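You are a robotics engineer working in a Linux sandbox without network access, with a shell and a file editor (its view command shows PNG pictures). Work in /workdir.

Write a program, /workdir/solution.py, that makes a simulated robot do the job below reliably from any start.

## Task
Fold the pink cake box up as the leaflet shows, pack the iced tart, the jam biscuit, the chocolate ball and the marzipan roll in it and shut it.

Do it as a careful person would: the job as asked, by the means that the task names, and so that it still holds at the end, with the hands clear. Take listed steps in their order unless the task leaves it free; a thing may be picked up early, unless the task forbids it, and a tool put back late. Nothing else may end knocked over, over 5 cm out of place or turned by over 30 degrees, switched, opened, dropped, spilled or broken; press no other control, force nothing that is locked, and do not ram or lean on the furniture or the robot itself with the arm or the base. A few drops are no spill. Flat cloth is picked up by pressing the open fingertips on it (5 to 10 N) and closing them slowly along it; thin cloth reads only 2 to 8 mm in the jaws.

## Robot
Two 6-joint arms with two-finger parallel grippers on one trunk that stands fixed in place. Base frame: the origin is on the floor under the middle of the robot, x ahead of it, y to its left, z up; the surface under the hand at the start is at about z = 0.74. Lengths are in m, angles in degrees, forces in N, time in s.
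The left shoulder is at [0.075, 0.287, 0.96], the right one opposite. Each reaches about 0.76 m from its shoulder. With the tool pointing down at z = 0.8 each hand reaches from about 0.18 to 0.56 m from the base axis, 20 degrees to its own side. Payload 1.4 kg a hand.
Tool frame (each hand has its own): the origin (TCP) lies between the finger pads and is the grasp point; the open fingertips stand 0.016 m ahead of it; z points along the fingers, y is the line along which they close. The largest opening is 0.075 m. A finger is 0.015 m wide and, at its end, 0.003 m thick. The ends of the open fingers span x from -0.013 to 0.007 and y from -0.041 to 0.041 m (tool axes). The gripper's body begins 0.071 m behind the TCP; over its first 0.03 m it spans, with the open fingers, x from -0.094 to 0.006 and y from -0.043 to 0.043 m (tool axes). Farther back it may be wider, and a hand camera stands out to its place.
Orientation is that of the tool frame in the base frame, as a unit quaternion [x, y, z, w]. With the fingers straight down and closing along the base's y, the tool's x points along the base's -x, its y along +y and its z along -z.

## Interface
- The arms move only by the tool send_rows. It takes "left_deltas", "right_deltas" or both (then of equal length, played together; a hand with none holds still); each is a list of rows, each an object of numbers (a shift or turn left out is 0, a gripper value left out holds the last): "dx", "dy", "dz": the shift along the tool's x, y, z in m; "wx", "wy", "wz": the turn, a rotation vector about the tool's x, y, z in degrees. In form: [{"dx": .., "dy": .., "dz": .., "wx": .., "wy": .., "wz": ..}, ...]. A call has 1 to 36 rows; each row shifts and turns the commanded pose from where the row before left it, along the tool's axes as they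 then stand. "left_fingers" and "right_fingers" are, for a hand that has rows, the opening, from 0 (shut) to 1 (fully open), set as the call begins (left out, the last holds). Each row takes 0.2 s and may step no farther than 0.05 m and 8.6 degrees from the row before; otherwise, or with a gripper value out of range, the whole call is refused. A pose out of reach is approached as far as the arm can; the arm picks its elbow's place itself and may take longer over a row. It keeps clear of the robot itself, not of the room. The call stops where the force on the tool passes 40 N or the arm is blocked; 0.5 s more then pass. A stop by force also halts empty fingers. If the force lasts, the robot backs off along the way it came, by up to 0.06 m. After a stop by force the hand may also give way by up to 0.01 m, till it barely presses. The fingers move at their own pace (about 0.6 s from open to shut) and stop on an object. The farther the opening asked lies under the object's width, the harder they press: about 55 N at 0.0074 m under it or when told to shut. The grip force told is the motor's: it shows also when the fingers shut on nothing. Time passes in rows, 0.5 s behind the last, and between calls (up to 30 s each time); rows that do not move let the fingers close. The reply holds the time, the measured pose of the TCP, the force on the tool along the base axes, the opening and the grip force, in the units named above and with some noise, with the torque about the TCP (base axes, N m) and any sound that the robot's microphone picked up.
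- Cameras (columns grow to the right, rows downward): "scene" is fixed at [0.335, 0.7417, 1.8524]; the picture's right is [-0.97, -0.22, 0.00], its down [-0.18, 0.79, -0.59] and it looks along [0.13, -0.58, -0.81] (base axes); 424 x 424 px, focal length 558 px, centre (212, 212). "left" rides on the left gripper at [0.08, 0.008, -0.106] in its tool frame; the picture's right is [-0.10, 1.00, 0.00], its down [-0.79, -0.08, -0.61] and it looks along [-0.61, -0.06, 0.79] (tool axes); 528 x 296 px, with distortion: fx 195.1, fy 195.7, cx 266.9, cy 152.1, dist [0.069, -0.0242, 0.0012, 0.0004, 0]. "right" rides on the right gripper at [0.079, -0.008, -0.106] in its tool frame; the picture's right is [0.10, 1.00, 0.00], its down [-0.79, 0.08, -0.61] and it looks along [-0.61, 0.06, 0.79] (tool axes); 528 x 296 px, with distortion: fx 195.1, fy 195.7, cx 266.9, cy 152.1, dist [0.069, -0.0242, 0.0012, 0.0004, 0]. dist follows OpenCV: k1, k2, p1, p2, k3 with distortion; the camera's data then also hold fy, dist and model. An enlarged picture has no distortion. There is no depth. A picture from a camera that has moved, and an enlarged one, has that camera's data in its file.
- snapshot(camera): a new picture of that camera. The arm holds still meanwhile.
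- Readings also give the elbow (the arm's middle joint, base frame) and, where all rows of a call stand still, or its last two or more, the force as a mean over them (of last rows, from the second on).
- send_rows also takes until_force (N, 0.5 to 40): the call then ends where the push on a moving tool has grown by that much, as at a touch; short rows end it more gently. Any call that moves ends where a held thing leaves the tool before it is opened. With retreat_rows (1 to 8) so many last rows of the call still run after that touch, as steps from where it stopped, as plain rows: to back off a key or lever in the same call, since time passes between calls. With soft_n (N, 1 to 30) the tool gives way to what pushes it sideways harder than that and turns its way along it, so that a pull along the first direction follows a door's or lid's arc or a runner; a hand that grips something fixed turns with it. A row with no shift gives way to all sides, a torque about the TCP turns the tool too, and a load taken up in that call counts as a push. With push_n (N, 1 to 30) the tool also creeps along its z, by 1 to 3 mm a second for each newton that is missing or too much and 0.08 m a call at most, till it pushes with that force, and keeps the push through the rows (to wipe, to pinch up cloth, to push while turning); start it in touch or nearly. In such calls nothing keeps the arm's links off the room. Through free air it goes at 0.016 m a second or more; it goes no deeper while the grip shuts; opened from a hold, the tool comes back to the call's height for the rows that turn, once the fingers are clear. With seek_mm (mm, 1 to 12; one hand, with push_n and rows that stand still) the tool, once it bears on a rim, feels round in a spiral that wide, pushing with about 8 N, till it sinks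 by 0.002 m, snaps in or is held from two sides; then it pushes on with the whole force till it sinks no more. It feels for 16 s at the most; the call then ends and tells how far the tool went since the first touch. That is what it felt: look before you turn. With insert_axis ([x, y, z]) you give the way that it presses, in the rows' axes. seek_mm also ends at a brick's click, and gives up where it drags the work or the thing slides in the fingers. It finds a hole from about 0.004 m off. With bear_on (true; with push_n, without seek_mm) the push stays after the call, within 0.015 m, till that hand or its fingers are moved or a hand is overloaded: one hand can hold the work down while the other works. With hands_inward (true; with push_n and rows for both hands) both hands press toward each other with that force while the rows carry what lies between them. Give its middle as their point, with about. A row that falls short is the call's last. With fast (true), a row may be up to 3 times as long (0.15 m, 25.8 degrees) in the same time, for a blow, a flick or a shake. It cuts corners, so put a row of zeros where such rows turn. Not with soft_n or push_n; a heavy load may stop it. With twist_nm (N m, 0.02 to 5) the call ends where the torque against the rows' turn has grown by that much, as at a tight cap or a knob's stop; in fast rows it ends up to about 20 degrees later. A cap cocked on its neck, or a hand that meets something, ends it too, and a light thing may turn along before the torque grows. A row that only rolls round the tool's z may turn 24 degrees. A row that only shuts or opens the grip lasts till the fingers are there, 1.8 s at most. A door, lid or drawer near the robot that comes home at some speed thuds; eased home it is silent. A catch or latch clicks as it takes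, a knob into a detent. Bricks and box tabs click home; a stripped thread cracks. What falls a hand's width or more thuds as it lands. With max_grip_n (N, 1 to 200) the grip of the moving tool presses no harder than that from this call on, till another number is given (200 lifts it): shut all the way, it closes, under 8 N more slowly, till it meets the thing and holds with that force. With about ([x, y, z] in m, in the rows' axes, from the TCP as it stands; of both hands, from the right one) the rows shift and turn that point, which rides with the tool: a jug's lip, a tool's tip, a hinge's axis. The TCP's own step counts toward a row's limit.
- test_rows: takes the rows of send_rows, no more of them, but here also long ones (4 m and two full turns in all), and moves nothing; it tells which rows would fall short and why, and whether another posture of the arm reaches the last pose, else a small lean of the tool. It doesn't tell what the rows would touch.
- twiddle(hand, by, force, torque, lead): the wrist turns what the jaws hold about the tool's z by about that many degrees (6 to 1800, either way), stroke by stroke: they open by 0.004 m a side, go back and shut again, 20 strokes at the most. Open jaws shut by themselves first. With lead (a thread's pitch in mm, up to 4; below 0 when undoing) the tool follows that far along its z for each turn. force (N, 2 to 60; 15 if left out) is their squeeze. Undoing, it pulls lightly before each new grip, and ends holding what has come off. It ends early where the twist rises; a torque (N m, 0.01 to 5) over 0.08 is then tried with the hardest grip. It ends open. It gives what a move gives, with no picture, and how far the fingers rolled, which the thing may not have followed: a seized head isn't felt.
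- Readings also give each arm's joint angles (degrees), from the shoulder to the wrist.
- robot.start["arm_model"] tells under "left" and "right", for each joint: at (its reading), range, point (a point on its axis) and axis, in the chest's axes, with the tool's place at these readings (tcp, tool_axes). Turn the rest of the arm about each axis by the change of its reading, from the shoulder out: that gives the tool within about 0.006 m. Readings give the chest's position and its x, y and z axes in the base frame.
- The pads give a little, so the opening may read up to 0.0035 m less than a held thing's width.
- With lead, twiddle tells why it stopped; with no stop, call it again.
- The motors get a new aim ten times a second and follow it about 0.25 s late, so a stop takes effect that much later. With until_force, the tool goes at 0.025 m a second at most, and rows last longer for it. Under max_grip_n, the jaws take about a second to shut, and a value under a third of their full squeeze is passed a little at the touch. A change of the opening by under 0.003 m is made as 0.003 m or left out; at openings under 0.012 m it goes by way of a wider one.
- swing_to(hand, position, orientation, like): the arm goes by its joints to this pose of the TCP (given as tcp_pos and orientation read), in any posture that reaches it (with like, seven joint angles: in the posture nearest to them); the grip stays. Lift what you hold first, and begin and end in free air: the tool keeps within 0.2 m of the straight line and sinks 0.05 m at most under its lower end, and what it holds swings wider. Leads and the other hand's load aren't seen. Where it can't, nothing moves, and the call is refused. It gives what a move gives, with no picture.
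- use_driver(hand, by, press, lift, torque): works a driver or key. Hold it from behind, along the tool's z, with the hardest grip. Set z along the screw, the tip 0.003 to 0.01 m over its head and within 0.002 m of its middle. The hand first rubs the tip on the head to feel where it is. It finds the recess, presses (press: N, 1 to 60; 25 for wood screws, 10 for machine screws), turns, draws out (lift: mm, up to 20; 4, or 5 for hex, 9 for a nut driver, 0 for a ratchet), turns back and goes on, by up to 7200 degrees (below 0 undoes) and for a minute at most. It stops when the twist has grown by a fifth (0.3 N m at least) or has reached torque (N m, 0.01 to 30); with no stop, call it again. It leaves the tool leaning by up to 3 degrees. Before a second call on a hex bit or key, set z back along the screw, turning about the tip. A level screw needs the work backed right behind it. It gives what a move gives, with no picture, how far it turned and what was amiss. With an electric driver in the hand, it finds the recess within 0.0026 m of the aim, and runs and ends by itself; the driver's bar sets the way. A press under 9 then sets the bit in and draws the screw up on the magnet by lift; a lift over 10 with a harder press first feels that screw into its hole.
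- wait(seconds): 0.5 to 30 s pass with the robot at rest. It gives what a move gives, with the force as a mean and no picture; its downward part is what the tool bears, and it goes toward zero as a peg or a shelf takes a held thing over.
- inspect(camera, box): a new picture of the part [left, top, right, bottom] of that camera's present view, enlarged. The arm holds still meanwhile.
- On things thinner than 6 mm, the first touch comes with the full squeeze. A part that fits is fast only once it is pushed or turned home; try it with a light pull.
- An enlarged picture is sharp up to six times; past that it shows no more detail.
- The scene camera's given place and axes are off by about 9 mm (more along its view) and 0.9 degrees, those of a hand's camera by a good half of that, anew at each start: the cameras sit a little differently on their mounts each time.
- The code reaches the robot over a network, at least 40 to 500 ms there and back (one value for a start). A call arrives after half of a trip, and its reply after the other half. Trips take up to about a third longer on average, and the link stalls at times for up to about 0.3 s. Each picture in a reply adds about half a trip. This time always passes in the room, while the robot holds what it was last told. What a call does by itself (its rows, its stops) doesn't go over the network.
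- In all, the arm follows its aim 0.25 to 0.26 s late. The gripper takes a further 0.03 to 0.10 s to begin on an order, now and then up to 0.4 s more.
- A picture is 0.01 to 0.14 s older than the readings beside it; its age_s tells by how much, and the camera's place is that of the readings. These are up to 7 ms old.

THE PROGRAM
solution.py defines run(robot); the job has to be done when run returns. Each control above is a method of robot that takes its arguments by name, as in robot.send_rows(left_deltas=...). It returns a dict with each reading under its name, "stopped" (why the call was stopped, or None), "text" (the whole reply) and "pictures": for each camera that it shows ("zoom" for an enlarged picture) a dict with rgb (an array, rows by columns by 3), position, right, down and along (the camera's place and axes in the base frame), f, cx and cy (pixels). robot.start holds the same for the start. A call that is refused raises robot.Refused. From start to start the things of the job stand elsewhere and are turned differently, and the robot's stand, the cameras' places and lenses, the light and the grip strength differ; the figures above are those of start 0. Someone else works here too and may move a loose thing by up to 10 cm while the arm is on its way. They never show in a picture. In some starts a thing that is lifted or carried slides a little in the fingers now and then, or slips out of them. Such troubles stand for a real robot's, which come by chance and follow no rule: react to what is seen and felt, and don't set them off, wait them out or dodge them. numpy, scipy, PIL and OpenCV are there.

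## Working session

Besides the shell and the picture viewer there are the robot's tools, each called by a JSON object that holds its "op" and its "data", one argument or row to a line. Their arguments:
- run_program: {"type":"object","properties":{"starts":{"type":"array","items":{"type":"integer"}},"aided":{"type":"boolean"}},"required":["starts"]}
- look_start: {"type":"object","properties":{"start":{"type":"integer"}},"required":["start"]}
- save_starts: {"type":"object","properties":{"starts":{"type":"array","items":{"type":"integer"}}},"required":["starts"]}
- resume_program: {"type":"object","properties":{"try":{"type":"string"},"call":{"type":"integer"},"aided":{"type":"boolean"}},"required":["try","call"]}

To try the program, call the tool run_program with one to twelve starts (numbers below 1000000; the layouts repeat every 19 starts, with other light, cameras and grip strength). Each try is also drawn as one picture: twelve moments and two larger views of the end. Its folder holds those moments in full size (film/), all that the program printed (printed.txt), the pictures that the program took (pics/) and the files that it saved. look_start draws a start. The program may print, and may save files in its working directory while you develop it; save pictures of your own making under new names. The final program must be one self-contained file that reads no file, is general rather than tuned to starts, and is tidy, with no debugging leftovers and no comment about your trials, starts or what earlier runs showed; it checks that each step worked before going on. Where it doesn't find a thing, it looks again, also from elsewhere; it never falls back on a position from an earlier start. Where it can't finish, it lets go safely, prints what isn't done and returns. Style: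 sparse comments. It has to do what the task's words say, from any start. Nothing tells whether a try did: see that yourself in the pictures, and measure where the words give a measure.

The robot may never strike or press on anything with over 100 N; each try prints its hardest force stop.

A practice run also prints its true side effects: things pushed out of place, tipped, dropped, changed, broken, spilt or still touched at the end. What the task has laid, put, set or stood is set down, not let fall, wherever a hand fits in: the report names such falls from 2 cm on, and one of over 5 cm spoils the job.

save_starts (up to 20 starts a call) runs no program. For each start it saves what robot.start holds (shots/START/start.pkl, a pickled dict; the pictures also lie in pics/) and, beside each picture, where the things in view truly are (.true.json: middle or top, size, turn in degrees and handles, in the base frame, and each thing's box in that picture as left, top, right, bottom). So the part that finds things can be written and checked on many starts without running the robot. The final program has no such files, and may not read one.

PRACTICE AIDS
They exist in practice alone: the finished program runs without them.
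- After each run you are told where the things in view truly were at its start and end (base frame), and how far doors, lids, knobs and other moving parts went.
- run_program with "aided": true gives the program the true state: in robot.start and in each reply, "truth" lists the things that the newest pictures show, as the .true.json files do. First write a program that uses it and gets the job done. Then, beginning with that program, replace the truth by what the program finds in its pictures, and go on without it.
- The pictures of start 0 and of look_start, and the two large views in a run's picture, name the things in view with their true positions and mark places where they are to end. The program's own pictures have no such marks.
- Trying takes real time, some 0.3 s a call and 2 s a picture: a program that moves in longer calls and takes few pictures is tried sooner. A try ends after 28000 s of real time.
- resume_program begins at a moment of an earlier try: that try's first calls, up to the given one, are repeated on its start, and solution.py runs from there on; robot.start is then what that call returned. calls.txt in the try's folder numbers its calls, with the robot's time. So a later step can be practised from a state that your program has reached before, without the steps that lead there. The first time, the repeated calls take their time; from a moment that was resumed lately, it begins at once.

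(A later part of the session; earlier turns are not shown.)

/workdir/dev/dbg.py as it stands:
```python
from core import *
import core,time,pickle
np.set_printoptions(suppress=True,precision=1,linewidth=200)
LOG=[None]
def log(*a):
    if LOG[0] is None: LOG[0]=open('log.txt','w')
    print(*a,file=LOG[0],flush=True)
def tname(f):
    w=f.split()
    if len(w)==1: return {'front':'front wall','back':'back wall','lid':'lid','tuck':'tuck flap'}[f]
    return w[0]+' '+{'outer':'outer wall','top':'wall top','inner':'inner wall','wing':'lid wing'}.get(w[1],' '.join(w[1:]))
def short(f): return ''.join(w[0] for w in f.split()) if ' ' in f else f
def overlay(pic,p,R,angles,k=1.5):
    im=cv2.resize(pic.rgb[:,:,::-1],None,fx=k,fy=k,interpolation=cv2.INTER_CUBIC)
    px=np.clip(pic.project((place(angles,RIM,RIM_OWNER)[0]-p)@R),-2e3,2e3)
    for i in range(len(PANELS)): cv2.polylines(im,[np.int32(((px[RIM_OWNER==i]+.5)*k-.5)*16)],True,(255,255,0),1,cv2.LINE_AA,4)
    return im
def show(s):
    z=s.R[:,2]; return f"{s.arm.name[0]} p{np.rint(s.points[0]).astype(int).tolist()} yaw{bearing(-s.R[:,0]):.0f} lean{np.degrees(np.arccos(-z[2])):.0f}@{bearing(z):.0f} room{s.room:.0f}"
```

```bash
cd /workdir && cat src/d_hands.py src/e_fold.py
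```

```text
# ---------------------------------------------------------------- moves; poses are in the box's frame unless named otherwise

FREE_NEAR, FREE_FAR, FREE_RIGHT = 178, 640, 32


def hand(yaw, toward=X, lean=0):
    """Tool axes, fingers down: the camera behind the heading yaw, the tips swung by lean toward a direction."""
    return rot(np.cross(toward, Z), lean) @ rot(Z, yaw) @ DOWN


def pad(R, direction, opening=75):
    """The tool's point at the end of the finger pad that lies toward a direction."""
    return np.sign(R[:, 1] @ direction) * opening / 2 * Y


def lower_corner(R):
    return np.clip(-60 * R[2, 0], -5, 5) * X


def astride(inward, camera_side, skew=0):
    """Tool axes, on the flat blank, with a pad on each face of the card and the fingers pointing inward."""
    return rot(Z, skew) @ np.c_[camera_side, np.cross(inward, camera_side), inward]


def family(flap):
    return [flap] + [name for child, panel in PANELS.items() if panel[0] == flap for name in family(child)]


class Hands(Rig):
    def note(self, *a):
        pass

    def rim(self):
        return place(self.state[ANGLES], RIM, RIM_OWNER)[0]

    def held(self, panel, point, R, shape=None):
        """The pose of a hand that holds a panel at a point of the flat blank."""
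        o, F = panel_frames(self.angles(shape or {}))[panel]
        return o + F @ point, F @ R

    def go(self, arm, *poses, force=O, at=O, **options):
        return self.move(arm, *[self.aim(arm, *pose, force, at) for pose in poses], **options)

    def travel(self, arm, goal, opening):
        height = max(self.rim()[:, 2].max(), 40) + 30
        return self.move(arm, *self.transit(arm, goal, height), opening=opening, step=40, swing=8.2)

    def park(self, arm):
        self.travel(arm, (vec(300, 460 if arm is self.left else -300, 950), DOWN), None)

    def hover(self, arm, point, R, scans=(), at=O):
        """Goes to a pose by the box with open fingers and checks from there where the box is."""
        for _ in range(3):
            self.travel(arm, self.aim(arm, point, R, at=at), 75)
            if not self.look(arm, scans):
                raise Failure('the box is lost from sight')
            if np.linalg.norm(self.where(arm, at) - point) < 15:
                return
        raise Failure(f'the {arm.name} hand does not get to the box')

    def pin(self, arm, spot, R, force=12):
        """Holds the card down with the shut fingers."""
        at = lower_corner(R)
        self.hover(arm, spot - 95 * R[:, 2], R, at=at)
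        self.go(arm, (spot - 85 * R[:, 2], R), at=at, opening=0, pause=1)
        self.go(arm, (spot - 13 * R[:, 2], R), at=at, step=20)
        touch, pressed = (self.aim(arm, spot + CARD * Z, R, -f * Z, at)[0] for f in (0, force))
        force *= min(1, 132 / np.linalg.norm(pressed - touch))
        self.go(arm, (spot + CARD * Z, R), at=at, step=5)
        self.move(arm, *[self.aim(arm, spot + CARD * Z, R, -f * force * Z, at) for f in (0.33, 0.67, 1)], step=12)

    def withdraw(self, arm, distance=85, opening=None):
        """Lets off any push and draws the hand back along its fingers."""
        tip, R = self.pose(arm)
        back = within_reach(arm.side, *self.aim_world(arm, tip - distance * R[:, 2], R))
        self.move(arm, self.aim_world(arm, tip, R), back, opening=opening)

    def in_free_area(self, x, y, yaw):
        """The nearest pose at which the box keeps off the robot, the tray and the leaflet."""
        reach = self.rim() @ rot(Z, yaw).T
        x = max(min(x, self.far - reach[:, 0].max()), FREE_NEAR - reach[:, 0].min())
        return vec(x, max(y, FREE_RIGHT - reach[:, 1].min()), yaw)

    def carry(self, arm, pose, goal, force=O):
        """Takes the box along to a pose (x, y, yaw) with a hand that holds it."""
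        start, path = self.state[BOX].copy(), []
        for share in np.linspace(0, 1, 2 + int(abs(goal[2] - start[2]) / 12)):
            self.state[BOX] = self.in_free_area(*(start + share * (goal - start)))
            path.append(self.aim(arm, *pose, force))
        self.move(arm, *path, step=14, swing=5, pause=1)
        self.loosen(5, 3)

    def drag(self, goal, force=6):
        """Slides the flat blank's middle to a place (x, y)."""
        arm, R = self.left, hand(-self.state[2])
        self.pin(arm, O, R, force)
        spot, shift = self.where(arm) * [1, 1, 0] + CARD * Z, np.r_[goal - self.state[:2], 0]
        self.state[:2] = goal
        self.go(arm, (spot, R), force=force * (0.5 * box_frame(self.state)[1].T @ unit(shift) - Z), step=12, pause=1)
        self.withdraw(arm)
        self.loosen(10, 5)
# ---------------------------------------------------------------- folding

class Folder(Hands):
    def pinch(self, arm, flap, edge, outward, camera_side, tilt, press=20, squeeze=16):
        """Bends a flat flap up: one finger stands on the panel behind it, the other takes its edge along."""
        axis, level = np.cross(outward, Z), hand(bearing(-camera_side))
        R = rot(axis, -1.2) @ level
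        middle = lambda height: (self.on(flap, edge) * [1, 1, 0] - 33 * outward + height * Z, R)
        self.hover(arm, *middle(55), [(flap, 0, 50)])
        self.go(arm, middle(10), step=15)
        self.look(arm)
        self.move(arm, *[self.aim(arm, *middle(CARD / 2), -f * Z) for f in (0, press)], step=5)
        self.move(arm, opening=54, max_grip_n=squeeze)
        at = pad(R, -outward, arm.width + 2)
        anchor, R = self.where(arm, at) * [1, 1, 0] + CARD * Z, rot(axis, tilt) @ level
        self.go(arm, (anchor, R), force=-press * Z, at=at, swing=8)
        self.note('tilted', arm, at)
        self.go(arm, (anchor + 2 * Z, R), at=at, opening=75, max_grip_n=200)
        self.go(arm, (anchor + 40 * Z, rot(axis, tilt / 2) @ level), at=at)
        self.loosen(4, 2)
        self.expect(flap, 20, 12)
        self.look(arm, [(flap, 0, 70)])
        self.note('rest', arm, at)

    def scoop(self, arm, flap, edge, A, opening=44):
        """Slides a finger under a flap that stands off the table and grips it; returns the point held."""
        angle = np.clip(self.angle(flap) + 25, 50, 90)
        R = self.held(flap, edge, A, {flap: angle})[1]
        axis = PANELS[flap][2]
        outward = np.cross(Z, axis)
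        at = pad(R, np.cross(axis, -self.on(flap, edge + outward, {flap: angle}) + self.on(flap, edge, {flap: angle})), opening)
        at = at + lower_corner(R)
        self.hover(arm, self.on(flap, edge) + 15 * outward + 35 * Z, R, at=at)
        overlap = min(22, (self.on(flap, edge)[2] - 2) / -R[2, 2])
        under = self.on(flap, edge) + overlap * R[:, 2]
        press = 2.5 * (under[2] < 4)
        self.go(arm, (under + 16 * outward + 10 * Z, R), at=at, opening=opening, step=15)
        self.move(arm, self.aim(arm, under + 16 * outward, R, -press * Z, at),
                  self.aim(arm, under - 3 * outward, R, -press * (Z + outward), at), step=5)
        self.note('under', arm, at)
        point = edge + overlap * A[:, 2]
        self.go(arm, self.held(flap, point, A, {flap: angle}), opening=0, step=12, pause=1)
        self.expect(flap, angle, 5)
        self.loosen(4, 2)
        self.note(f'gripped {overlap:.0f} {arm.width:.2f}', arm)
        return point

    def shift_box(self, goal):
        """Carries the box by its front wall to a pose (x, y, yaw)."""
        arm, grip = self.left, self.held('front', vec(-90, 0, 0), astride(X, Y), {'front': 90})
        self.hover(arm, grip[0] + 50 * Z, grip[1])
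        self.go(arm, grip, step=15)
        self.move(arm, opening=0)
        self.carry(arm, (grip[0] + 2 * Z, grip[1]), goal)
        self.go(arm, grip, force=-2 * Z)
        self.move(arm, opening=75)
        self.hover(arm, grip[0] + 70 * Z, grip[1])

    def sweep_ear(self, arm, ear, top, push=1.5):
        """Takes an ear round with the shut fingers until it's bent well past the right angle."""
        side, end = arm.side, 1 if 'back' in ear else -1
        start = min(self.angle(ear), 90) - 8

        def pose(angle):
            lean, toward = (np.interp(angle, [0, 120], [50, 32]), 70) if end > 0 else (27, 90)
            return self.on(ear, vec(82.5 * end, 130.5 * side, -11), {ear: angle}), hand(-68 * side, heading(-toward * side), lean)

        def inward(angle):
            return unit(self.on(ear, Z, {ear: angle}) - self.on(ear, O, {ear: angle}))

        tip, R = pose(start)
        self.hover(arm, tip - 55 * R[:, 2], R)
        self.go(arm, (tip - 45 * R[:, 2], R), opening=0, pause=1)
        self.go(arm, (tip, R), step=12)
        self.note('behind', arm)
        self.move(arm, *[self.aim(arm, *pose(a), push * min(a / 90, 1) * inward(a)) for a in np.linspace(start + 10, top, 14)], step=10)
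        self.note('swept', arm)
        self.wait(6)
        self.note('held', arm)
        self.go(arm, *map(pose, np.linspace(top, 80, 5)))
        tip, R = pose(80)
        self.go(arm, (tip + 60 * Z, R))
        self.move(arm, opening=75)
        self.expect(ear, 85, 15)
        self.look(arm, [(ear, -20, 130)])
        self.note('rest', arm)

    def fold_front(self):
        arm, edge, A = self.left, vec(-110.5, 30, 0), astride(X, Y)
        for k in range(3):
            self.pinch(arm, 'front', edge, -X, Y, 32)
            if self.angle('front') > 15:
                break
        point = self.scoop(arm, 'front', edge, A)
        at = lambda angle: self.held('front', point, A, {'front': angle})
        self.go(arm, *map(at, (60, 70, 80, 90)), force=-8 * Z, step=10)
        self.expect('front', 90, 3)
        self.carry(arm, (self.where(arm) + 3 * Z, at(90)[1]), vec(400, 170, 76))
        self.go(arm, *map(at, range(90, 146, 5)), force=-10 * Z, step=10)
        self.wait(8)
        self.go(arm, *map(at, range(140, 89, -10)), force=-4 * Z)
        self.move(arm, opening=75)
        self.withdraw(arm)
        self.expect('front', 86, 8)
        self.look(arm, [('front', 40, 120)])
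        self.note('front done', arm)

    def lift_edge(self, arm, push=8):
        """Raises a side flap's free edge by pushing a pad against it and drawing it up."""
        side, name = arm.side, arm.name
        inward = -side * Y

        def aim(y, z, force=O, tilt=2):
            R = rot(X, -tilt * side) @ hand(0, X, tilt / 2)
            return self.aim(arm, vec(0, y * side, z), R, force, pad(R, side * Y))

        R = rot(X, -8 * side) @ hand(0)
        at = pad(R, side * Y)
        self.hover(arm, vec(0, 205 * side, 70), R, at=at)
        self.move(arm, aim(203, 14), step=15)
        self.look(arm)
        self.move(arm, aim(202, 0, -8 * Z), aim(197, 0, push * inward - 8 * Z), aim(197, 0, push * inward - 3 * Z), step=4)
        self.move(arm, aim(197, 5, push * inward + Z), step=2)
        self.move(arm, aim(193, 18, 3.5 * inward + Z), aim(177, 37, 2.5 * inward + Z, 6), aim(150, 50, 2 * inward + Z, 12), step=5)
        self.note('lifted', arm, at)
        self.wait(2)
        self.move(arm, aim(190, 50, O, 12), aim(215, 70, O, 12))
        for part, angle, doubt in (('outer', 1, 1.5), ('top', 33, 10), ('inner', 6, 4)):
            self.expect(f'{name} {part}', angle, doubt)
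        self.look(arm, [(name + ' top', -5, 70)])
        self.note('rest', arm, at)

    def raise_side(self, arm):
        """Takes the outer wall up with a pad under the inner one and holds it till its crease has set."""
        side, name = arm.side, arm.name
        R = rot(X, -35 * side) @ hand(0, X, 10)
        at = pad(R, side * Y, 56)
        aim = lambda y, z, force=O: self.aim(arm, vec(0, y * side, z), R, force, at)

        def arc(angle, force=1.5):
            y, z, _ = vec(91, 0, 0) + 69 * heading(angle)
            return aim(y, z, force * rot(X, side * angle) @ Z)

        _, y, z = np.abs(self.on(name + ' inner', vec(0, 197.2 * side, 0)))
        low = max(z - 26, 4)
        y -= 0.7 * (z - low)
        self.move(arm, aim(y + 32, low + 25), aim(y + 16, low), opening=56, step=12)
        self.note('before', arm, at)
        self.move(arm, aim(y, low), *map(arc, (16, 30)), step=5)
        self.note('under', arm, at)
        self.move(arm, *map(arc, (45, 60, 75, 88, 97)), step=7)
        self.note('up', arm, at)
        self.wait(6)
        self.move(arm, arc(75, 0), arc(50, 0), aim(175, 60), aim(205, 80))
        for part, angle, doubt in (('outer', 47, 6), ('top', 31, 5), ('inner', 7, 3)):
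            self.expect(f'{name} {part}', angle, doubt)
        self.look(arm)
        self.note('rest', arm, at)

    def hold_ear(self, arm, lean=35):
        """Grips the folded back ear and sets it down on the floor, which stands the back wall upright."""
        ear, A = arm.name + ' back ear', None
        final = vec(26, 88 * arm.side, 24), hand(0, X, lean)

        def pose(back):
            Q = rot(-Y, back - 90)
            return HALF_DEPTH * X + Q @ (final[0] - HALF_DEPTH * X), Q @ final[1]

        tip, R = pose(min(self.angle('back'), 85))
        self.hover(arm, tip - 55 * R[:, 2], R)
        self.go(arm, (tip - 45 * R[:, 2], R), opening=34, pause=1)
        self.go(arm, (tip, R), step=12)
        self.move(arm, opening=0)
        self.note('ear gripped', arm)
        self.move(arm, self.aim(arm, *pose(82), -3 * Z), self.aim(arm, *pose(91), -8 * Z), step=5, pause=1)
        self.expect('back', 90, 2)
        self.note('ear down', arm)

    def roll_side(self, arm, lean=15):
        """Takes the flap over the ears with one finger while the other backs the outer wall."""
        side = arm.side

        def fork(y, z, tilt, opening=48):
            R = rot(X, -side * tilt) @ hand(0, X, lean)
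            return vec(-5, side * y, z) - R @ pad(R, -side * Y, opening), R

        around = lambda angle, radius=39: vec(94, 52) + radius * heading(angle)[:2]
        self.go(arm, fork(170, 100, 30), fork(160, 72, 30), opening=48)
        self.note('behind', arm)
        self.go(arm, fork(138, 74, 30), fork(110, 86, 35), fork(*around(115), 40), step=8)
        self.note('115', arm)
        self.go(arm, fork(*around(135), 42), fork(*around(155), 34), fork(*around(180), 22), step=5)
        self.note('180', arm)
        for angle, opening, tilt in ((200, 44, 14), (220, 37, 10), (240, 25, 6)):
            self.go(arm, fork(*around(angle, 37), tilt, opening), force=-2 * Z, opening=opening, step=5, max_grip_n=30, pause=1)
            self.note(f'fork {angle}', arm)

    def lock_side(self, arm, lean=15):
        """Clamps the two walls lightly and slides down them, so that the pad drags the tabs into their slots."""
        wall = lambda z, y: (vec(-12, y, z), hand(0, X, lean))
        y, self.clicks = 86 * arm.side, 0
        for height in (15, 22, 10, 22, 7, 22):
            self.go(arm, wall(height, y - 3 * arm.side), opening=17, step=6, pause=1, max_grip_n=200)
            self.go(arm, wall(2 * height - self.where(arm)[2], y), opening=0, max_grip_n=18, pause=3)
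            self.note('squeezed', arm)
            if arm.width > 8:
                self.move(arm, opening=0, max_grip_n=200, pause=1)
                self.note('hard', arm)
            _, y, z = self.where(arm)
            self.move(arm, opening=0, max_grip_n=6, pause=2)
            self.move(arm, self.aim(arm, *wall(z, y), -7 * Z), self.aim(arm, *wall(5, y), -12 * Z), step=5, pause=3)
            self.note('slid', arm)
            if self.clicks:
                break
            self.go(arm, wall(4, y), opening=17, max_grip_n=200)
        self.move(arm, opening=0, max_grip_n=200)
        for part in ('outer', 'top', 'inner', 'front ear', 'back ear'):
            self.expect(f'{arm.name} {part}', 90, 0.5)
        self.expect('front', 87, 1.5)
        self.expect('back', 88, 1.5)
        return self.clicks > 0
```

```bash
cd /workdir && cat src/f_pack.py dev/harness.py solution.py
```

```text
# ---------------------------------------------------------------- packing; cakes are kept track of in the base frame

Cake = namedtuple('Cake', 'width height spot heading leans')
CAKES = {
    'iced tart': Cake(54, 25, (26, -35), 0, (28, 24, 33, 38)),
    'jam biscuit': Cake(48, 24, (-22, 30), 0, (24, 20, 29)),
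    'chocolate ball': Cake(42, 30, (31, 40), 0, (32, 28, 38)),
    'marzipan roll': Cake(26, 25, (-25, -33), 90, (22, 12, 32, 40, 2, -5)),
}
TRAY, GRIP_HEIGHT, CAKE_GRIP = TABLE + 4, 5, 4.5


def leaning(yaw, lean):
    return hand(yaw, heading(yaw), lean)


def arm_room(arm, tip, R):
    """How far a pose in the base frame is from the joints' ends (degrees) and from the robot's body (2 mm)."""
    joints = inverse(arm.side, tip, R)
    balls, radii = arm_balls(arm.side, joints)[3:], BALL_RADII[3:]
    return min(joint_margin(joints), np.min(balls[:, 0] - radii - np.where(balls[:, 2] - radii < 905, 164, 125)) / 2)


class Packer(Folder):
    def choose_grasp(self, name, centre, axis, leans):
        """The most roomy heading and lean for the right hand at a cake, and that room."""
        yaws = range(-120, 131, 10) if axis is None else (axis, axis + 180)
        others = np.array([vec(*place_[:2], TRAY + CAKES[other].height) + CAKES[other].width / 2 * heading(a)
                           for other, (place_, _) in self.cakes.items() if other != name for a in range(0, 360, 30)] + [O])
        options = []
        for yaw, (rank, lean) in product(yaws, enumerate(leans)):
            R, tip = leaning(yaw, lean), vec(*centre[:2], TRAY + GRIP_HEIGHT)
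            room = min(arm_room(self.right, tip, R), arm_room(self.right, tip + 70 * Z, R),
                       2 * hand_distance((others - tip) @ R, 75).min() + 4)
            options.append((min(room, 16) + room / 20 - 2 * rank, room, yaw, lean))
        return max(options)[1:]

    def pick(self, name, yaw, lean):
        arm, cake, R = self.right, CAKES[name], leaning(yaw, lean)
        at = lower_corner(R)
        aim = lambda height: self.aim_world(arm, vec(*self.cakes[name][0][:2], TRAY + height), R, at=at)
        self.travel(arm, aim(80), 75)
        self.sight(name)
        self.move(arm, aim(42), step=15)
        self.sight(name)
        self.move(arm, aim(GRIP_HEIGHT), step=10, opening=min(75, cake.width + 26))
        self.move(arm, opening=0, max_grip_n=CAKE_GRIP, pause=6)
        self.note('grip', arm)
        self.move(arm, aim(42), step=12)
        self.sight(name)
        self.note('lifted', arm)

    def put(self, name, lean):
        arm, cake = self.right, CAKES[name]
        R = leaning(cake.heading, lean)
        aim = lambda height: self.aim(arm, vec(*cake.spot, CARD + GRIP_HEIGHT + height), R, at=lower_corner(R))
        self.move(arm, *self.transit(arm, aim(62), 70), step=25, swing=7)
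        self.look(arm)
        self.note('above', arm)
        self.move(arm, aim(62), aim(-3), step=8, pause=1)
        self.note('down', arm)
        self.move(arm, opening=arm.width + 6, max_grip_n=200, pause=1)
        self.move(arm, aim(85), step=12)
        self.move(arm, opening=75)
        self.look(arm)
        self.note('put', arm)
from dbg import *
import traceback,os
class Wrap:
    def __init__(s,robot): s._r=robot; s.start=robot.start; s.Refused=robot.Refused; s.n=0; s.truth={}; s.seen=[]; s.t=0; s.eat(robot.start)
    def eat(s,r):
        if 'truth' in r:
            s.seen=[t['name'].replace('pink cake box ','') for t in r['truth']]
            for n,t in zip(s.seen,r['truth']): s.truth[n]=t
        if 'right' in r.get('pictures',{}): s.lastpic=r['pictures']['right']
        s.t=r.get('t',s.t); return r
    def __getattr__(s,k):
        f=getattr(s._r,k)
        def g(**kw):
            s.n+=1; r=s.eat(f(**kw))
            if k not in('snapshot','inspect'):
                ex=[l[:210] for l in r['text'].split('\n') if not l.startswith(('left_','right_','t:','chest','left joints','right joints','stops so','stopped: None','stopped: no'))]
                if ex: log('  #',s.n,ex)
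            return r
        return g
def dev(Base):
    class Dev(Base):
        verbose=True
        def note(s,tag,arm=None,at=O):
            if not s.verbose: return
            r=s.robot
            if arm is not None and r.truth and s.last!=r.n: r.snapshot(camera=arm.name)
            a=' '.join(f"{short(f)}={r.truth[tname(f)]['now']:.0f}({s.angle(f):.0f})" for f in FLAPS if tname(f) in r.seen and (abs(r.truth[tname(f)]['now'])>2 or abs(s.angle(f))>2) and not (abs(s.angle(f)-89)<2.5 and abs(r.truth[tname(f)]['now']-89.5)<3))
            b=r.truth.get('pink cake box')
            log(f'{r.n} {r.t:.0f}s {tag}',*([arm.name[0],s.where(arm,at),'f',s.push(arm),f'w{arm.width:.0f}',*(['e',arm.strain()] if s.errs else [])] if arm else []),'|',a,'|',*([np.array([b['centre'][0]*1e3,b['centre'][1]*1e3,wrap(b['yaw']+90)]).astype(int),f"tilt{b['tilt']}"*(b['tilt']>0)] if b else []),np.rint(s.state[BOX]).astype(int))
        last=-1; errs=False; clicks=0
        def look(s,arm,*a,**k):
            p0=s.where(arm); ok=Base.look(s,arm,*a,**k); s.last=s.robot.n; d=np.linalg.norm(s.where(arm)-p0)
            if not ok or d>6 or s.quality[0]<50: log(f'  look#{s.robot.n} {arm.name[0]} ok={ok} shift {d:.1f} q',s.quality[0],np.round(s.quality[1:],2).tolist())
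            os.makedirs('ov',exist_ok=True); cv2.imwrite(f'ov/{s.robot.n:03d}.jpg',overlay(s.pic,*s.view(arm),s.state[ANGLES]))
            return ok
        def choose_pair(s,*a):
            w,p=Base.choose_pair(s,*a); log('  pair',show(w),'|',show(p),np.rint(s.note_pair)); return w,p
        def snapshot(s,arm):
            s.pic=Base.snapshot(s,arm); return s.pic
        def ck(s,name):
            d={k:v for k,v in s.__dict__.items() if k not in('robot','pic','sight','shots')}
            pickle.dump((d,s.robot.n,s.robot.truth),open(f'ck_{name}.pkl','wb')); log(f'== ck {name} call {s.robot.n} t {s.robot.t}')
        def film(s,size=450,p=None):
            c=s.scene0; d=(box_frame(s.state)[0]+[0,0,50] if p is None else p)-c.position; u,v=c.project(d@c.axes); r=c.focal[0]*size/2/(d@c.axes[:,2])
            u,v=np.clip([u,v],r,424-r); z=s.robot.inspect(camera='scene',box=[float(x) for x in(u-r,v-r,u+r,v+r)])['pictures']['zoom']
            os.makedirs('ov',exist_ok=True); cv2.imwrite(f'ov/{s.robot.n:03d}z.jpg',z['rgb'][:,:,::-1])
        def zoom(s,arm,at=O,r=45):
            p,A=arm.camera_mount(s.state); u,v=s.pic0.project((at-p)@A)
            u,v=np.clip(u,r,528-r),np.clip(v,r,296-r); z=s.robot.inspect(camera=arm.name,box=[float(x) for x in(u-r,v-r,u+r,v+r)])['pictures']['zoom']
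            os.makedirs('ov',exist_ok=True); cv2.imwrite(f'ov/{s.robot.n:03d}h.jpg',z['rgb'][:,:,::-1])
        def peek(s,arm,point,r=30,flat=None):
            p,A=s.view(arm); u,v=s.pic0.project((point-p)@A)
            u,v=np.clip(u,r,528-r),np.clip(v,r,296-r); z=s.robot.inspect(camera=arm.name,box=[float(x) for x in(u-r,v-r,u+r,v+r)])['pictures']['zoom']
            os.makedirs('ov',exist_ok=True); cv2.imwrite(f'ov/{s.robot.n:03d}p.jpg',z['rgb'][:,:,::-1])
            if flat:
                zp=Picture(z); wide=s.pic; A2=A@(wide.axes.T@zp.axes); k=12
                gu,gv=np.meshgrid(np.arange(-flat*k,flat*k)/k,np.arange(-15*k,15*k)/k)
                P=np.stack([point[0]+gu,point[1]-gv,0*gu+point[2]],-1); px=zp.project((P-p)@A2).astype(np.float32)
                im=cv2.remap(z['rgb'][:,:,::-1],px[...,0],px[...,1],cv2.INTER_LINEAR)
                for m in range(-14,15,2): cv2.line(im,(0,(15-m)*k),(10+10*(m%10==0),(15-m)*k),(255,0,0))
                for m in range(-flat,flat,2): cv2.line(im,((flat+m)*k,0),((flat+m)*k,10+10*(m%10==0)),(255,0,0))
                cv2.imwrite(f'ov/{s.robot.n:03d}f.jpg',im)
        pic0=Picture(pickle.load(open('/workdir/shots/0/start.pkl','rb'))['pictures']['left'])
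    def make(robot,ck=None):
        w=Wrap(robot)
        if ck is None:
            g=Dev(w); g.scene0=Picture(robot.start['pictures']['scene']); return g
        g=Dev.__new__(Dev); d,w.n,w.truth=pickle.load(open(ck,'rb')); g.__dict__.update(d); g.robot=w
        for a in g.arms:
            if not hasattr(a,'sent'): a.sent=a.command; a.sag=np.zeros(6); a.drag=np.zeros(6)
        return g
    return make
def guard(f):
    def run(robot):
        try: f(robot)
        except Exception: log(traceback.format_exc()[-700:])
    return run
def truth_sight(g,name):
    pic=g.snapshot(g.right); T=g.robot.truth
    for n in CAKES:
        if n in T and n not in g.packed: g.cakes[n]=(np.array(T[n]['centre'])*1e3,T[n]['yaw']+90 if 'roll' in n else None)
    g.shots.append(dict(name=name,data=g.robot.lastpic,cam=g.right.camera(g.state),pose=g.pose(g.right),w=g.right.width,truth={n:T[n] for n in CAKES if n in T}))
    pickle.dump(g.shots,open('cakes.pkl','wb'))
import sys; sys.path.insert(0,'/workdir/dev')
from harness import *
@guard
def run(robot):
    g=dev(Packer)(robot,'/workdir/runs/047_start0/ck_both.pkl'); L,R=g.left,g.right
    g.cakes={}; g.packed=[]; g.shots=[]; g.sight=lambda n:truth_sight(g,n)
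    g.go(R,(g.where(R),hand(0,X,15))); g.move(R,opening=30); g.withdraw(R); g.move(R,opening=75); g.park(R)
    grip=vec(-12,88,28),hand(0,X,15)
    g.hover(L,grip[0]+60*Z,grip[1]); g.go(L,grip,opening=40,step=15); g.move(L,opening=0)
    g.carry(L,(grip[0]+Z,grip[1]),vec(335,140,38)); g.note('carried',L); g.move(L,opening=40); g.withdraw(L); g.move(L,opening=75); g.look(L); g.note('seen',L); g.park(L)
    g.ck('posed')
    for name in CAKES:
        g.sight(name); room,yaw,lean=g.choose_grasp(name,*g.cakes[name],CAKES[name].leans); log(name,round(room),yaw,lean)
        g.pick(name,yaw,lean); g.put(name,lean); g.packed.append(name); del g.cakes[name]
        T=g.robot.truth; b=T['pink cake box']; B=rot(Z,b['yaw']+90)
        log('  ',*[f"{n[:5]} {(np.array(T[n]['centre'])-b['centre'])*1e3@B} t{T[n]['tilt']}" for n in g.packed])
    g.film(300); g.park(R); g.ck('packed')
```

```bash
cd /workdir && git add -A src dev/*.py >/dev/null 2>&1; git commit -qm "src state" ; cat dev/dbg.py dev/design.py dev/dry.py dev/d4.py dev/w3.py; cat lg.sh
```

```text
from core import *
import core,time,pickle
np.set_printoptions(suppress=True,precision=1,linewidth=200)
LOG=[None]
def log(*a):
    if LOG[0] is None: LOG[0]=open('log.txt','w')
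    print(*a,file=LOG[0],flush=True)
def tname(f):
    w=f.split()
    if len(w)==1: return {'front':'front wall','back':'back wall','lid':'lid','tuck':'tuck flap'}[f]
    return w[0]+' '+{'outer':'outer wall','top':'wall top','inner':'inner wall','wing':'lid wing'}.get(w[1],' '.join(w[1:]))
def short(f): return ''.join(w[0] for w in f.split()) if ' ' in f else f
def overlay(pic,p,R,angles,k=1.5):
    im=cv2.resize(pic.rgb[:,:,::-1],None,fx=k,fy=k,interpolation=cv2.INTER_CUBIC)
    px=np.clip(pic.project((place(angles,RIM,RIM_OWNER)[0]-p)@R),-2e3,2e3)
    for i in range(len(PANELS)): cv2.polylines(im,[np.int32(((px[RIM_OWNER==i]+.5)*k-.5)*16)],True,(255,255,0),1,cv2.LINE_AA,4)
    return im
def show(s):
    z=s.R[:,2]; return f"{s.arm.name[0]} p{np.rint(s.points[0]).astype(int).tolist()} yaw{bearing(-s.R[:,0]):.0f} lean{np.degrees(np.arccos(-z[2])):.0f}@{bearing(z):.0f} room{s.room:.0f}"
from dbg import *
import json
from itertools import product
from scipy.spatial.distance import cdist
class Fake:
    start=pickle.load(open('/workdir/shots/0/start.pkl','rb'))
def rig(x=375,y=235,yaw=30,**k):
    g=Job(Fake()) if 'Job' in globals() else Folder(Fake()); g.state[:3]=x,y,yaw; g.far=640
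    for f in FLAPS:
        if short(f) in k: g.expect(f,k[short(f)],1)
    return g
def cloud(g,shapes=({},),without=()):
    P=np.r_[RIM,FACE]; Ow=np.r_[RIM_OWNER,FACE_OWNER]
    keep=~np.isin(Ow,[list(PANELS).index(n) for n in without])
    p=np.vstack([place(g.angles(s),P[keep],Ow[keep])[0] for s in shapes]); return p[p[:,2]>4]
BODY=np.array([[x,y,-63] for x in(7,-94) for y in(-43,43)],float)
def card(pts,tip,R,w):
    "clearance of the hand to card points and of its body to the table"
    low=min((tip+BODY@R.T)[:,2].min(),(tip+R@[80,0,-130])[2]-30)
    return min(np.min(hand_distance((pts-tip)@R,w),initial=99),low)
def arm_room(g,arm,poses):
    "(joint margin deg, body margin mm, balls)"
    jm,bm,B=99,99,[]
    for tip,R in poses:
        q=inverse(arm.side,*g.to_world(tip,R)); jm=min(jm,joint_margin(q),150-q[2]); b=arm_balls(arm.side,q); B.append(b)
        bm=min(bm,np.min(b[3:,0]-BALL_RADII[3:]-np.where(b[3:,2]-BALL_RADII[3:]<905,168,125)))
    return jm,bm,np.array(B)
def gap(A,B):
    return (cdist(A.reshape(-1,3),B.reshape(-1,3))-np.add.outer(np.tile(BALL_RADII,len(A)),np.tile(BALL_RADII,len(B)))).min()
def pins(spots,pts,need=4):
    out=[]
    for sp in spots:
        for yaw,(lean,to) in product(range(-180,180,30),[(0,0),*product((10,20,30,40),range(-180,180,30))]):
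            R=hand(yaw,heading(to),lean); tip=sp-R@lower_corner(R); c=card(pts,tip+1.5*Z,R,0)
            if c>=need: out.append((sp,yaw,to,lean,c,[(tip,R),(tip+70*Z,R)]))
    return out
def best_pins(g,arm,cands,balls,n=3):
    res=[]
    for sp,yaw,to,lean,c,poses in cands:
        q=inverse(arm.side,*g.to_world(*poses[0]))
        if joint_margin(q)<4: continue
        jm,bm,B=arm_room(g,arm,poses)
        if jm<4 or bm<5: continue
        d=gap(B[:1],balls)
        res.append((min(3*jm,bm,3*c,d-10,40)-lean/5,sp[:2].tolist(),yaw,to,lean,f'c{c:.0f} j{jm:.0f} b{bm:.0f} gap{d:.0f}'))
    return sorted(res,key=lambda r:-r[0])[:n]
def robust(g,arm,poses,d=9,a=4):
    "worst margins over box pose errors: (joint margin, which joint, max q3, body)"
    p0=g.state[:3].copy(); w=(99,0); q3=0; bm=99
    for e in product((-d,d),(-d,d),(-a,a)):
        g.state[:3]=p0+e
        for tip,R in poses:
            q=inverse(arm.side,*g.to_world(tip,R)); m=np.minimum(q-JOINT_RANGE[:,0],JOINT_RANGE[:,1]-q)
            w=min(w,(round(m.min()),int(m.argmin())+1)); q3=max(q3,q[2])
        bm=min(bm,arm_room(g,arm,poses)[1])
    g.state[:3]=p0
    return f'J{w[1]}:{w[0]} q3:{q3:.0f} b{bm:.0f}'
from design import *
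class Dry(Folder):
    "perfect robot; reports margins between notes"
    def __init__(s,x,y,yaw,**k):
        Folder.__init__(s,Fake()); s.state[:3]=x,y,yaw; s.far=640; s.reset(); s.out=[]; s.skip=[]
        for f in FLAPS:
            if short(f) in k: s.expect(f,k[short(f)],1)
    def reset(s): s.m=dict(j=(99,''),q3=0,body=99,gap=199,card=(99,''))
    def jm(s,arm,q):
        m=np.minimum(q-JOINT_RANGE[:,0],JOINT_RANGE[:,1]-q); s.m['j']=min(s.m['j'],(round(m.min()),f'{arm.name[0]}J{m.argmin()+1}'))
    def aim_world(s,arm,point,R,force=O,at=O):
        q=inverse(arm.side,point-R@at,R); s.jm(arm,q); e=np.linalg.norm(forward(arm.side,q)[0]-point+R@at)
        if e>1: s.m['j']=min(s.m['j'],(-18-round(e),arm.name[0]+'R'))
        if np.any(force):
            t=jacobian(arm.side,q).T@np.r_[force,np.cross(R@at,force)]; s.jm(arm,q+np.degrees(t/JOINT_STIFFNESS))
        return point-R@at,R
    def run(s,paths,step=25,swing=7.5,openings=None,pause=0,**o):
        for arm,w in (openings or {}).items(): arm.width=max(w,1)
        for arm,path in paths.items():
            other=s.right if arm is s.left else s.left; ob=arm_balls(other.side,other.joints)[None]
            o_,B=box_frame(s.state); P=np.r_[RIM,FACE]; Ow=np.r_[RIM_OWNER,FACE_OWNER]
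            pts=place(s.state[ANGLES],P,Ow)[0]; names=np.array([short(n) for n in PANELS])[Ow]
            keep=(pts[:,2]>4)&~np.isin(names,s.skip); pts=pts[keep]@B.T+o_; names=names[keep]
            for a,b in zip([arm.command]+path,path):
                for _,(tip,R) in rows_between(a,b,15,8):
                    q=inverse(arm.side,tip,R); s.jm(arm,q); s.m['q3']=max(s.m['q3'],round(q[2])); bl=arm_balls(arm.side,q)
                    s.m['body']=min(s.m['body'],round(np.min(bl[3:,0]-BALL_RADII[3:]-np.where(bl[3:,2]-BALL_RADII[3:]<905,168,125))))
                    s.m['gap']=min(s.m['gap'],round(gap(bl[None],ob)))
                    if len(pts):
                        d=np.minimum(hand_distance((pts-tip)@R,arm.width),(cdist(pts,bl[:8])-BALL_RADII[:8]).min(1)); s.m['card']=min(s.m['card'],(round(d.min()),str(names[d.argmin()])))
                    s.m['card']=min(s.m['card'],(round(card(np.zeros((0,3)),tip-TABLE*Z,R,0)),'table'))
            if path: arm.command=arm.reading=path[-1]; arm.joints=inverse(arm.side,*arm.command)
        return True
    def wait(s,t): pass
    def pose(s,arm): return arm.command
    def look(s,*a,**k): return True
    def note(s,tag,*a):
        m=s.m; s.out.append((tag,m)); s.reset()
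    def report(s,each=True):
        f=lambda m:f"{m['j'][1]}:{m['j'][0]} q3:{m['q3']} b{m['body']} gap{m['gap']} {m['card'][1]}:{m['card'][0]}"
        if each: r=' | '.join(f'{t}: {f(m)}' for t,m in s.out)
        else:
            ms=[m for _,m in s.out]; r=f({k:(max if k=='q3' else min)(m[k] for m in ms) for k in ms[0]})
        s.out=[]; return r
from dry import *
g=Dry(359,235,-2,front=87,back=88,lid=-41,lw=35,lfe=86,lbe=90,rfe=90,rbe=90,ro=90,rt=90,ri=90); L,R=g.left,g.right
g.skip=['ro','rt','ri','rfe','rbe']; g.travel(R,g.aim(R,vec(-5,-88,5),hand(0,X,15)),0); g.reset(); g.go(R,(vec(-5,-88,5),hand(0,X,15)),force=-12*Z); g.note('hold')
g.skip=['lo','lt','li','lfe','lbe']
g.lift_edge(L); g.raise_side(L); g.roll_side(L); g.lock_side(L); print(g.report())
from w2 import *
def sweeps(g,arm,flap,edge,inw,base,top,hold,turns=(0,),start=-8,leans=(0,20,35,50,65,80)):
    angs=np.linspace(start,top,6); shapes=[{**base,flap:a} for a in angs]
    Fs=[panel_frames(g.angles(sh))[flap] for sh in shapes]; cl=[cloud(g,[sh],[flap]) for sh in shapes]; res=[]
    for to,lean,t in product(range(-180,180,15),leans,turns):
        if lean==0 and to: continue
        tips=[]
        for k,(o,F) in enumerate(Fs):
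            z=F.T@rot(Z,t*k/5)@hand(0,heading(to),lean)[:,2]; a,b=z@inw,z[2]
            if b<-max(0.25,1.1*a) or a<-0.8: break
            tips.append(o+F@(edge+11*inw+Z*(-4+11*min(0,b)/max(a,0.45))))
        if len(tips)<6: continue
        for yaw in range(-180,180,30):
            poses=[(p,rot(Z,t*k/5)@hand(yaw,heading(to),lean)) for k,p in enumerate(tips)]; k=kin(g,arm,poses,10)
            if not k: continue
            d=gap(k[2],hold)
            if d<10: continue
            c=min(card(p,*pose,0) for p,pose in zip(cl,poses))
            res.append((min(k[0][0],k[1]/2,2*c+4,d/2),(yaw,to,lean,t),f'J{k[0][1]}:{k[0][0]} b{k[1]} c{c:.0f} g{d:.0f}',k[2]))
    return sorted(res,key=lambda r:-r[0])
def wing(g,arm,s,base,hold,top=150): return sweeps(g,arm,('left' if s>0 else 'right')+' wing',vec(175,125.5*s,0),-s*Y,base,top,hold,(0,30*s,60*s),leans=(20,35,50,65,80))
if __name__=='__main__':
  for pose in [(360,140,0),(350,140,15),(360,150,30),(400,150,15)]:
   for lam in (-20,0):
    g=rig(*pose,**BOXA); L,R=g.left,g.right; print('==',pose,lam)
    c=[((sk,cam),vec(110.7+s,70,0),astride(-Y,cam*X,sk)) for sk in range(-45,31,15) for cam in(1,-1) for s in(75,)]
    r=grips(g,L,'lid',c,[{'lid':-40},{'lid':lam},{'lid':lam,'tuck':140}],['lid','left wing']); pr('U1',r,2)
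    if r:
      hold=r[0][3][1:2]
      pr('U2',sweeps(g,R,'tuck',vec(269.5,-45,0),-X,{'lid':lam},140,hold),2)
      pr('U3',wing(g,R,-1,{'lid':lam,'tuck':85},hold),2)
    c=[((sk,cam,v),vec(252,v,0),astride(-X,cam*Y,sk)) for sk in range(-90,31,15) for cam in(1,-1) for v in(-55,-30)]
    r=grips(g,R,'tuck',c,[{'lid':lam,'tuck':t,'right wing':90} for t in(75,90)],['tuck']); pr('U4',r,2)
    if r: pr('U5',wing(g,L,1,{'lid':lam,'tuck':80,'right wing':90},r[0][3][:1]),2)
    c=[((sk,cam,v),vec(250,v,0),astride(-X,cam*Y,sk)) for sk in range(-15,91,15) for cam in(1,-1) for v in(60,)]
    r=grips(g,L,'tuck',c,[{'lid':-45},{'lid':lam}],['tuck']); pr('S1',r,2)
    if r: pr('S2',wing(g,R,-1,{'lid':lam},r[0][3][1:]),2)
    c=[((sk,cam,v),vec(250,v,0),astride(-X,cam*Y,sk)) for sk in range(-90,1,15) for cam in(1,-1) for v in(-60,)]
    r=grips(g,R,'tuck',c,[{'lid':lam,'right wing':90}],['tuck']); pr('S3',r,2)
    if r: pr('S4',wing(g,L,1,{'lid':lam,'right wing':90},r[0][3][:1]),2)
#!/bin/bash
# last N run logs
for d in $(ls /workdir/runs | tail -${1:-1}); do echo "=== $d"; cat /workdir/runs/$d/log.txt | cut -c1-${2:-260}; donebash: git: command not found
```

```bash
cd /workdir && ls runs | tail -30 && cat runs/032_start0/solution.py && echo ------ && cat runs/028_start0/solution.py && echo ----- && cat runs/041_start0/solution.py
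```

```text
021_start9
022_start0
023_start0
024_start0
025_start0
026_start0
027_start0
028_start0
029_start0
030_start0
031_start0
032_start0
033_start0
034_start0
035_start0
036_start0
037_start0
038_start0
039_start0
040_start0
040_start7
041_start0
042_start0
043_start0
044_start0
045_start0
046_start0
047_start0
048_start9
049_start0
import sys; sys.path.insert(0,'/workdir/dev')
from harness import *
@guard
def run(robot):
    g=dev(Folder)(robot,'/workdir/runs/028_start0/ck_pin.pkl'); L,R=g.left,g.right
    A=astride(-Y,-X,-20)
    P=g.scoop(L,'left wing',vec(166,125.5,0),A)
    H=lambda b,l:g.held('left wing',P,A,{'back':b,'lid':l,'left wing':65})
    lid=lambda b:np.interp(b,[0,25,50,90,120,144],[0,-30,-55,-70,-76,-80])
    g.move(L,*[g.aim(L,*H(b,lid(b)),rot(Y,-b)@Z*5) for b in np.linspace(0,72,8)],step=8); g.note('half',L)
    g.move(L,*[g.aim(L,*H(b,lid(b)),rot(Y,-b)@Z*6) for b in np.linspace(81,144,8)],step=8); g.note('over',L)
    g.wait(12); g.note('held',L)
    g.go(L,*[H(90+54*s,-42-38*s) for s in(0.75,0.5,0.25,0)],step=10); g.note('back',L)
    tip,Rr=H(90,-42)
    g.move(L,opening=50); g.go(L,(tip-40*Rr[:,2],Rr)); g.move(L,opening=75)
    g.expect('back',87,8); g.expect('lid',-45,12); g.expect('left wing',28,10); g.loosen(5,3)
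    for e in('left back ear','right back ear'): g.expect(e,-5,8)
    g.look(L); g.note('done',L)
    g.withdraw(R); g.park(R); g.shift_box(vec(355,230,2)); g.note('moved',L); g.ck('posed'); g.park(L)
    g.pin(R,vec(10,-50,0),hand(-30,heading(30),30)); g.note('pin',R); g.ck('pin')
    g.sweep_ear(L,'left front ear',150); g.sweep_ear(L,'left back ear',150); g.film(); g.ck('ears')
------
import sys; sys.path.insert(0,'/workdir/dev')
from harness import *
@guard
def run(robot):
    g=dev(Folder)(robot,'/workdir/runs/026_start0/ck_front.pkl'); L,R=g.left,g.right
    for k in range(3):
        g.pinch(L,'left wing',vec(180,125.5,0),Y,-X,30)
        if g.angle('left wing')>12: break
    g.pin(R,vec(-10,-40,0),hand(0,X,30),20); g.note('pin',R)
    g.ck('pin')
    A=astride(-Y,-X,-20)
    P=g.scoop(L,'left wing',vec(182,125.5,0),A)
    shp=lambda b:{'back':b,'lid':-0.6*b,'left wing':60}
    H=lambda b:g.held('left wing',P,A,shp(b))
    for b0,b1 in ((0,30),(30,60),(60,90),(90,120),(120,145)):
        g.move(L,*[g.aim(L,*H(b),rot(Y,-b)@Z*(3+b/25)) for b in np.linspace(b0,b1,4)],step=8); log('  want',H(b1)[0],'dR',rotvec(box_frame(g.state)[1].T@g.pose(L)[1]@H(b1)[1].T)); g.note(f'b{b1}',L)
        if b1 in(60,145): g.film()
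    g.wait(8); g.note('held',L)
    g.go(L,*[g.held('left wing',P,A,{'back':87+58*s,'lid':-45-42*s,'left wing':40+20*s}) for s in(0.75,0.5,0.25,0)],step=10); g.note('back',L)
    tip,Rr=g.held('left wing',P,A,{'back':87,'lid':-45,'left wing':40})
    g.move(L,opening=40); g.go(L,(tip-40*Rr[:,2],Rr)); g.move(L,opening=75)
    g.expect('back',87,8); g.expect('lid',-45,12); g.expect('left wing',28,10); g.loosen(5,3); g.look(L); g.note('done',L); g.ck('back'); g.film()
-----
import sys; sys.path.insert(0,'/workdir/dev')
from harness import *
@guard
def run(robot):
    g=dev(Folder)(robot,'/workdir/runs/039_start0/ck_lifted.pkl'); L,R=g.left,g.right; g.errs=True
    g.raise_side(R)
    g.withdraw(L); g.hold_ear(L); g.ck('held')
    g.roll_side(R); g.film(300); g.ck('rolled')
```

View /workdir/start0/pics/000_scene.png

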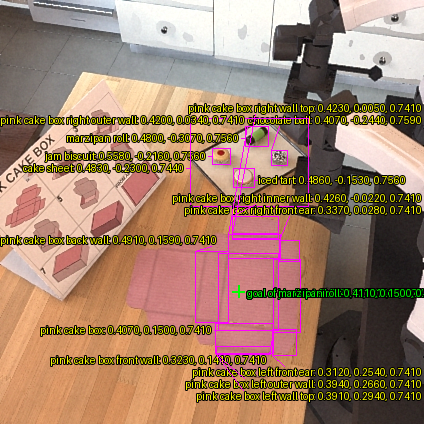

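```bash
cd /workdir && mkdir -p bak && cp -r src bak/src_050 && cat dev/w2.py | head -32 && cd dev && time python3 w3.py | cut -c1-200
```

```text
from design import *
BOXA=dict(front=88,back=88,lfe=90,lbe=90,rfe=90,rbe=90,ro=90,rt=90,ri=90,lo=90,lt=90,li=90)
def kin(g,arm,poses,need=6):
    jm,bm,B=(99,0),99,[]
    for tip,R in poses:
        w=g.to_world(tip,R); q=inverse(arm.side,*w)
        m=np.minimum(q-JOINT_RANGE[:,0],JOINT_RANGE[:,1]-q); jm=min(jm,(round(m.min()),int(m.argmin())+1))
        if jm[0]<need: return None
        b=arm_balls(arm.side,q); B.append(b); bm=min(bm,np.min(b[3:,0]-BALL_RADII[3:]-np.where(b[3:,2]-BALL_RADII[3:]<905,168,125)))
        if bm<5: return None
    return jm,round(bm),np.array(B)
def grips(g,arm,flap,cands,shapes,without,w=1.5):
    res=[]
    cl=[cloud(g,[sh],without) for sh in shapes]
    for key,pt,A in cands:
        poses=[g.held(flap,pt,A,sh) for sh in shapes]; k=kin(g,arm,poses)
        if not k: continue
        c=min(card(p,*pose,w) for p,pose in zip(cl,poses))
        res.append((min(k[0][0],k[1]/2,3*c+6),key,f'J{k[0][1]}:{k[0][0]} b{k[1]} c{c:.0f}',k[2]))
    return sorted(res,key=lambda r:-r[0])
def sweeps(g,arm,flap,pt,base,top,hold,turns=(0,),start=-10,leans=(0,20,35,50,65,80)):
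    angs=np.linspace(start,top,5); shapes=[{**base,flap:a} for a in angs]
    tips=[g.on(flap,pt,sh) for sh in shapes]; cl=[cloud(g,[sh],[flap]) for sh in shapes]
    own=[cloud(g,[sh],[p for p in PANELS if p!=flap]) for sh in shapes]; res=[]
    for yaw,to,lean,t in product(range(-180,180,30),range(-180,180,15),leans,turns):
        if lean==0 and to: continue
        poses=[(p,rot(Z,t*k/4)@hand(yaw,heading(to),lean)) for k,p in enumerate(tips)]; k=kin(g,arm,poses,10)
        if not k: continue
        d=gap(k[2],hold)
        if d<10: continue
        c=min(card(p,*pose,0) for p,pose in zip(cl,poses)); o=min(card(p,*pose,0) for p,pose in zip(own,poses))
        res.append((min(k[0][0],k[1]/2,2*c+4,d/2,3*o+20),(yaw,to,lean,t),f'J{k[0][1]}:{k[0][0]} b{k[1]} c{c:.0f} o{o:.0f} g{d:.0f}',k[2]))
== (360, 140, 0) -20
   U1
   U4 38 (-45, -1, -30) J4:38 b85 c18; 36 (-30, -1, -30) J6:49 b73 c18;
   U5 27 (-90, -60, 65, 0) J5:27 b99 c15 g69; 26 (30, -75, 50, 30) J3:36 b99 c11 g69;
   S1
   S3 23 (-90, -1, -60) J5:23 b99 c20; 22 (-75, -1, -60) J5:22 b99 c17;
   S4 35 (0, -75, 35, 60) J4:39 b99 c16 g100; 34 (-60, -75, 50, 30) J5:38 b99 c15 g106;
== (360, 140, 0) 0
   U1
   U4 1 (-75, 1, -55) J4:8 b97 c-2; -10 (-90, 1, -55) J6:11 b99 c-5;
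   U5 31 (90, -75, 50, 0) J6:37 b99 c13 g114; 26 (90, -60, 50, 0) J6:29 b99 c11 g112;
   S1
   S3 41 (-60, -1, -60) J5:41 b99 c15; 39 (-45, -1, -60) J3:39 b99 c17;
   S4 31 (90, -75, 50, 0) J6:37 b99 c14 g137; 29 (90, -60, 50, 0) J6:29 b99 c14 g136;
== (350, 140, 15) -20
   U1 9 (-15, 1) J4:9 b99 c10; 6 (-30, 1) J4:6 b99 c7;
   U2 30 (120, 75, 50, 0) J3:30 b99 c15 g116; 23 (120, 90, 65, 0) J3:23 b99 c13 g118;
   U3 38 (0, 60, 65, -60) J6:38 b83 c19 g106; 36 (0, 60, 65, -30) J5:44 b96 c16 g107;
   U4 42 (-30, -1, -30) J6:42 b84 c18; 39 (-45, -1, -30) J4:39 b99 c18;
   U5 25 (0, -75, 50, 30) J3:25 b93 c11 g62; 22 (90, -90, 50, 0) J6:27 b99 c9 g89;
   S1
   S3 10 (-90, -1, -60) J5:10 b99 c20;
   S4 33 (-60, -75, 50, 0) J3:41 b99 c15 g121; 32 (-30, -75, 35, 60) J3:35 b99 c14 g77;
== (350, 140, 15) 0
   U1 9 (-15, 1) J4:9 b99 c10; 6 (-30, 1) J4:6 b99 c7;
   U2 46 (90, 60, 50, 0) J3:52 b99 c21 g113; 39 (90, 75, 50, 0) J3:39 b99 c18 g117;
   U3 32 (0, 75, 65, -60) J5:32 b66 c16 g114; 31 (0, 60, 65, -30) J3:45 b73 c14 g107;
   U4 10 (-90, -1, -55) J4:10 b99 c2; 10 (-60, 1, -55) J4:10 b99 c2;
   U5 19 (90, -90, 65, 0) J5:23 b94 c8 g118; 18 (60, -105, 50, 30) J6:18 b99 c13 g114;
   S1
   S3 32 (-60, -1, -60) J5:32 b99 c15; 19 (-75, -1, -60) J5:19 b99 c17;
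   S4 22 (0, -75, 35, 60) J3:26 b76 c9 g101; 22 (0, -60, 35, 60) J3:26 b73 c9 g90;
== (360, 150, 30) -20
   U1 16 (-30, 1) J6:16 b99 c7; 15 (-45, 1) J6:15 b99 c4;
   U2
   U3 30 (0, 60, 65, -30) J3:30 b99 c16 g106; 30 (0, 60, 65, -60) J3:30 b99 c19 g105;
   U4 40 (0, -1, -30) J6:42 b81 c29; 40 (0, -1, -55) J6:40 b91 c20;
   U5 18 (90, -105, 50, 0) J6:18 b82 c8 g46; 16 (0, -120, 50, 60) J3:17 b65 c6 g36;
   S1 9 (75, 1, 60) J5:9 b99 c17; 7 (60, -1, 60) J4:7 b99 c11;
   S2 36 (60, 60, 65, -60) J5:36 b99 c19 g78; 35 (30, 60, 65, -60) J5:35 b99 c19 g82;
   S3
== (360, 150, 30) 0
   U1 14 (-30, 1) J6:14 b94 c7; 12 (-45, 1) J6:12 b93 c4;
   U2 29 (90, 60, 50, 0) J3:29 b99 c21 g112; 26 (120, 75, 65, 0) J6:26 b99 c14 g119;
   U3 32 (-30, 60, 65, -30) J5:33 b99 c14 g119; 31 (0, 60, 65, -30) J5:34 b99 c14 g106;
   U4 16 (-75, -1, -55) J5:16 b99 c4; 16 (-45, 1, -55) J4:16 b99 c5;
   U5 12 (0, -120, 50, 60) J3:12 b44 c4 g110; 12 (30, -90, 50, 30) J3:12 b44 c4 g110;
   S1 9 (75, 1, 60) J5:9 b99 c17; 7 (60, -1, 60) J4:7 b99 c11;
   S2 37 (90, 60, 65, -30) J5:37 b99 c17 g96; 35 (30, 60, 65, -60) J5:35 b90 c17 g71;
   S3
== (400, 150, 15) -20
   U1
   U4 44 (-15, -1, -30) J6:44 b99 c22; 43 (-15, -1, -55) J6:43 b99 c16;
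   U5 24 (0, -75, 65, 30) J5:24 b96 c12 g62; 22 (90, -90, 50, 0) J6:26 b99 c9 g59;
   S1
   S3 8 (-90, -1, -60) J5:8 b99 c20;
   S4 35 (0, -75, 35, 60) J6:37 b99 c16 g100; 35 (-90, -75, 50, 30) J3:35 b99 c16 g108;
== (400, 150, 15) 0
   U1
   U4 16 (15, -1, -55) J5:23 b32 c18; 14 (-15, -1, -55) J4:15 b27 c16;
   U5 17 (0, -75, 65, 30) J3:19 b73 c7 g39; 17 (90, -90, 65, 0) J5:23 b99 c8 g34;
   S1
   S3 18 (-75, -1, -60) J5:18 b99 c17; 10 (-90, -1, -60) J5:10 b99 c20;
   S4 27 (-90, -60, 50, 0) J3:29 b99 c11 g119; 27 (-90, -75, 50, 30) J3:29 b99 c11 g90;
real	0m24.470s
user	0m24.422s
sys	0m0.124s
```

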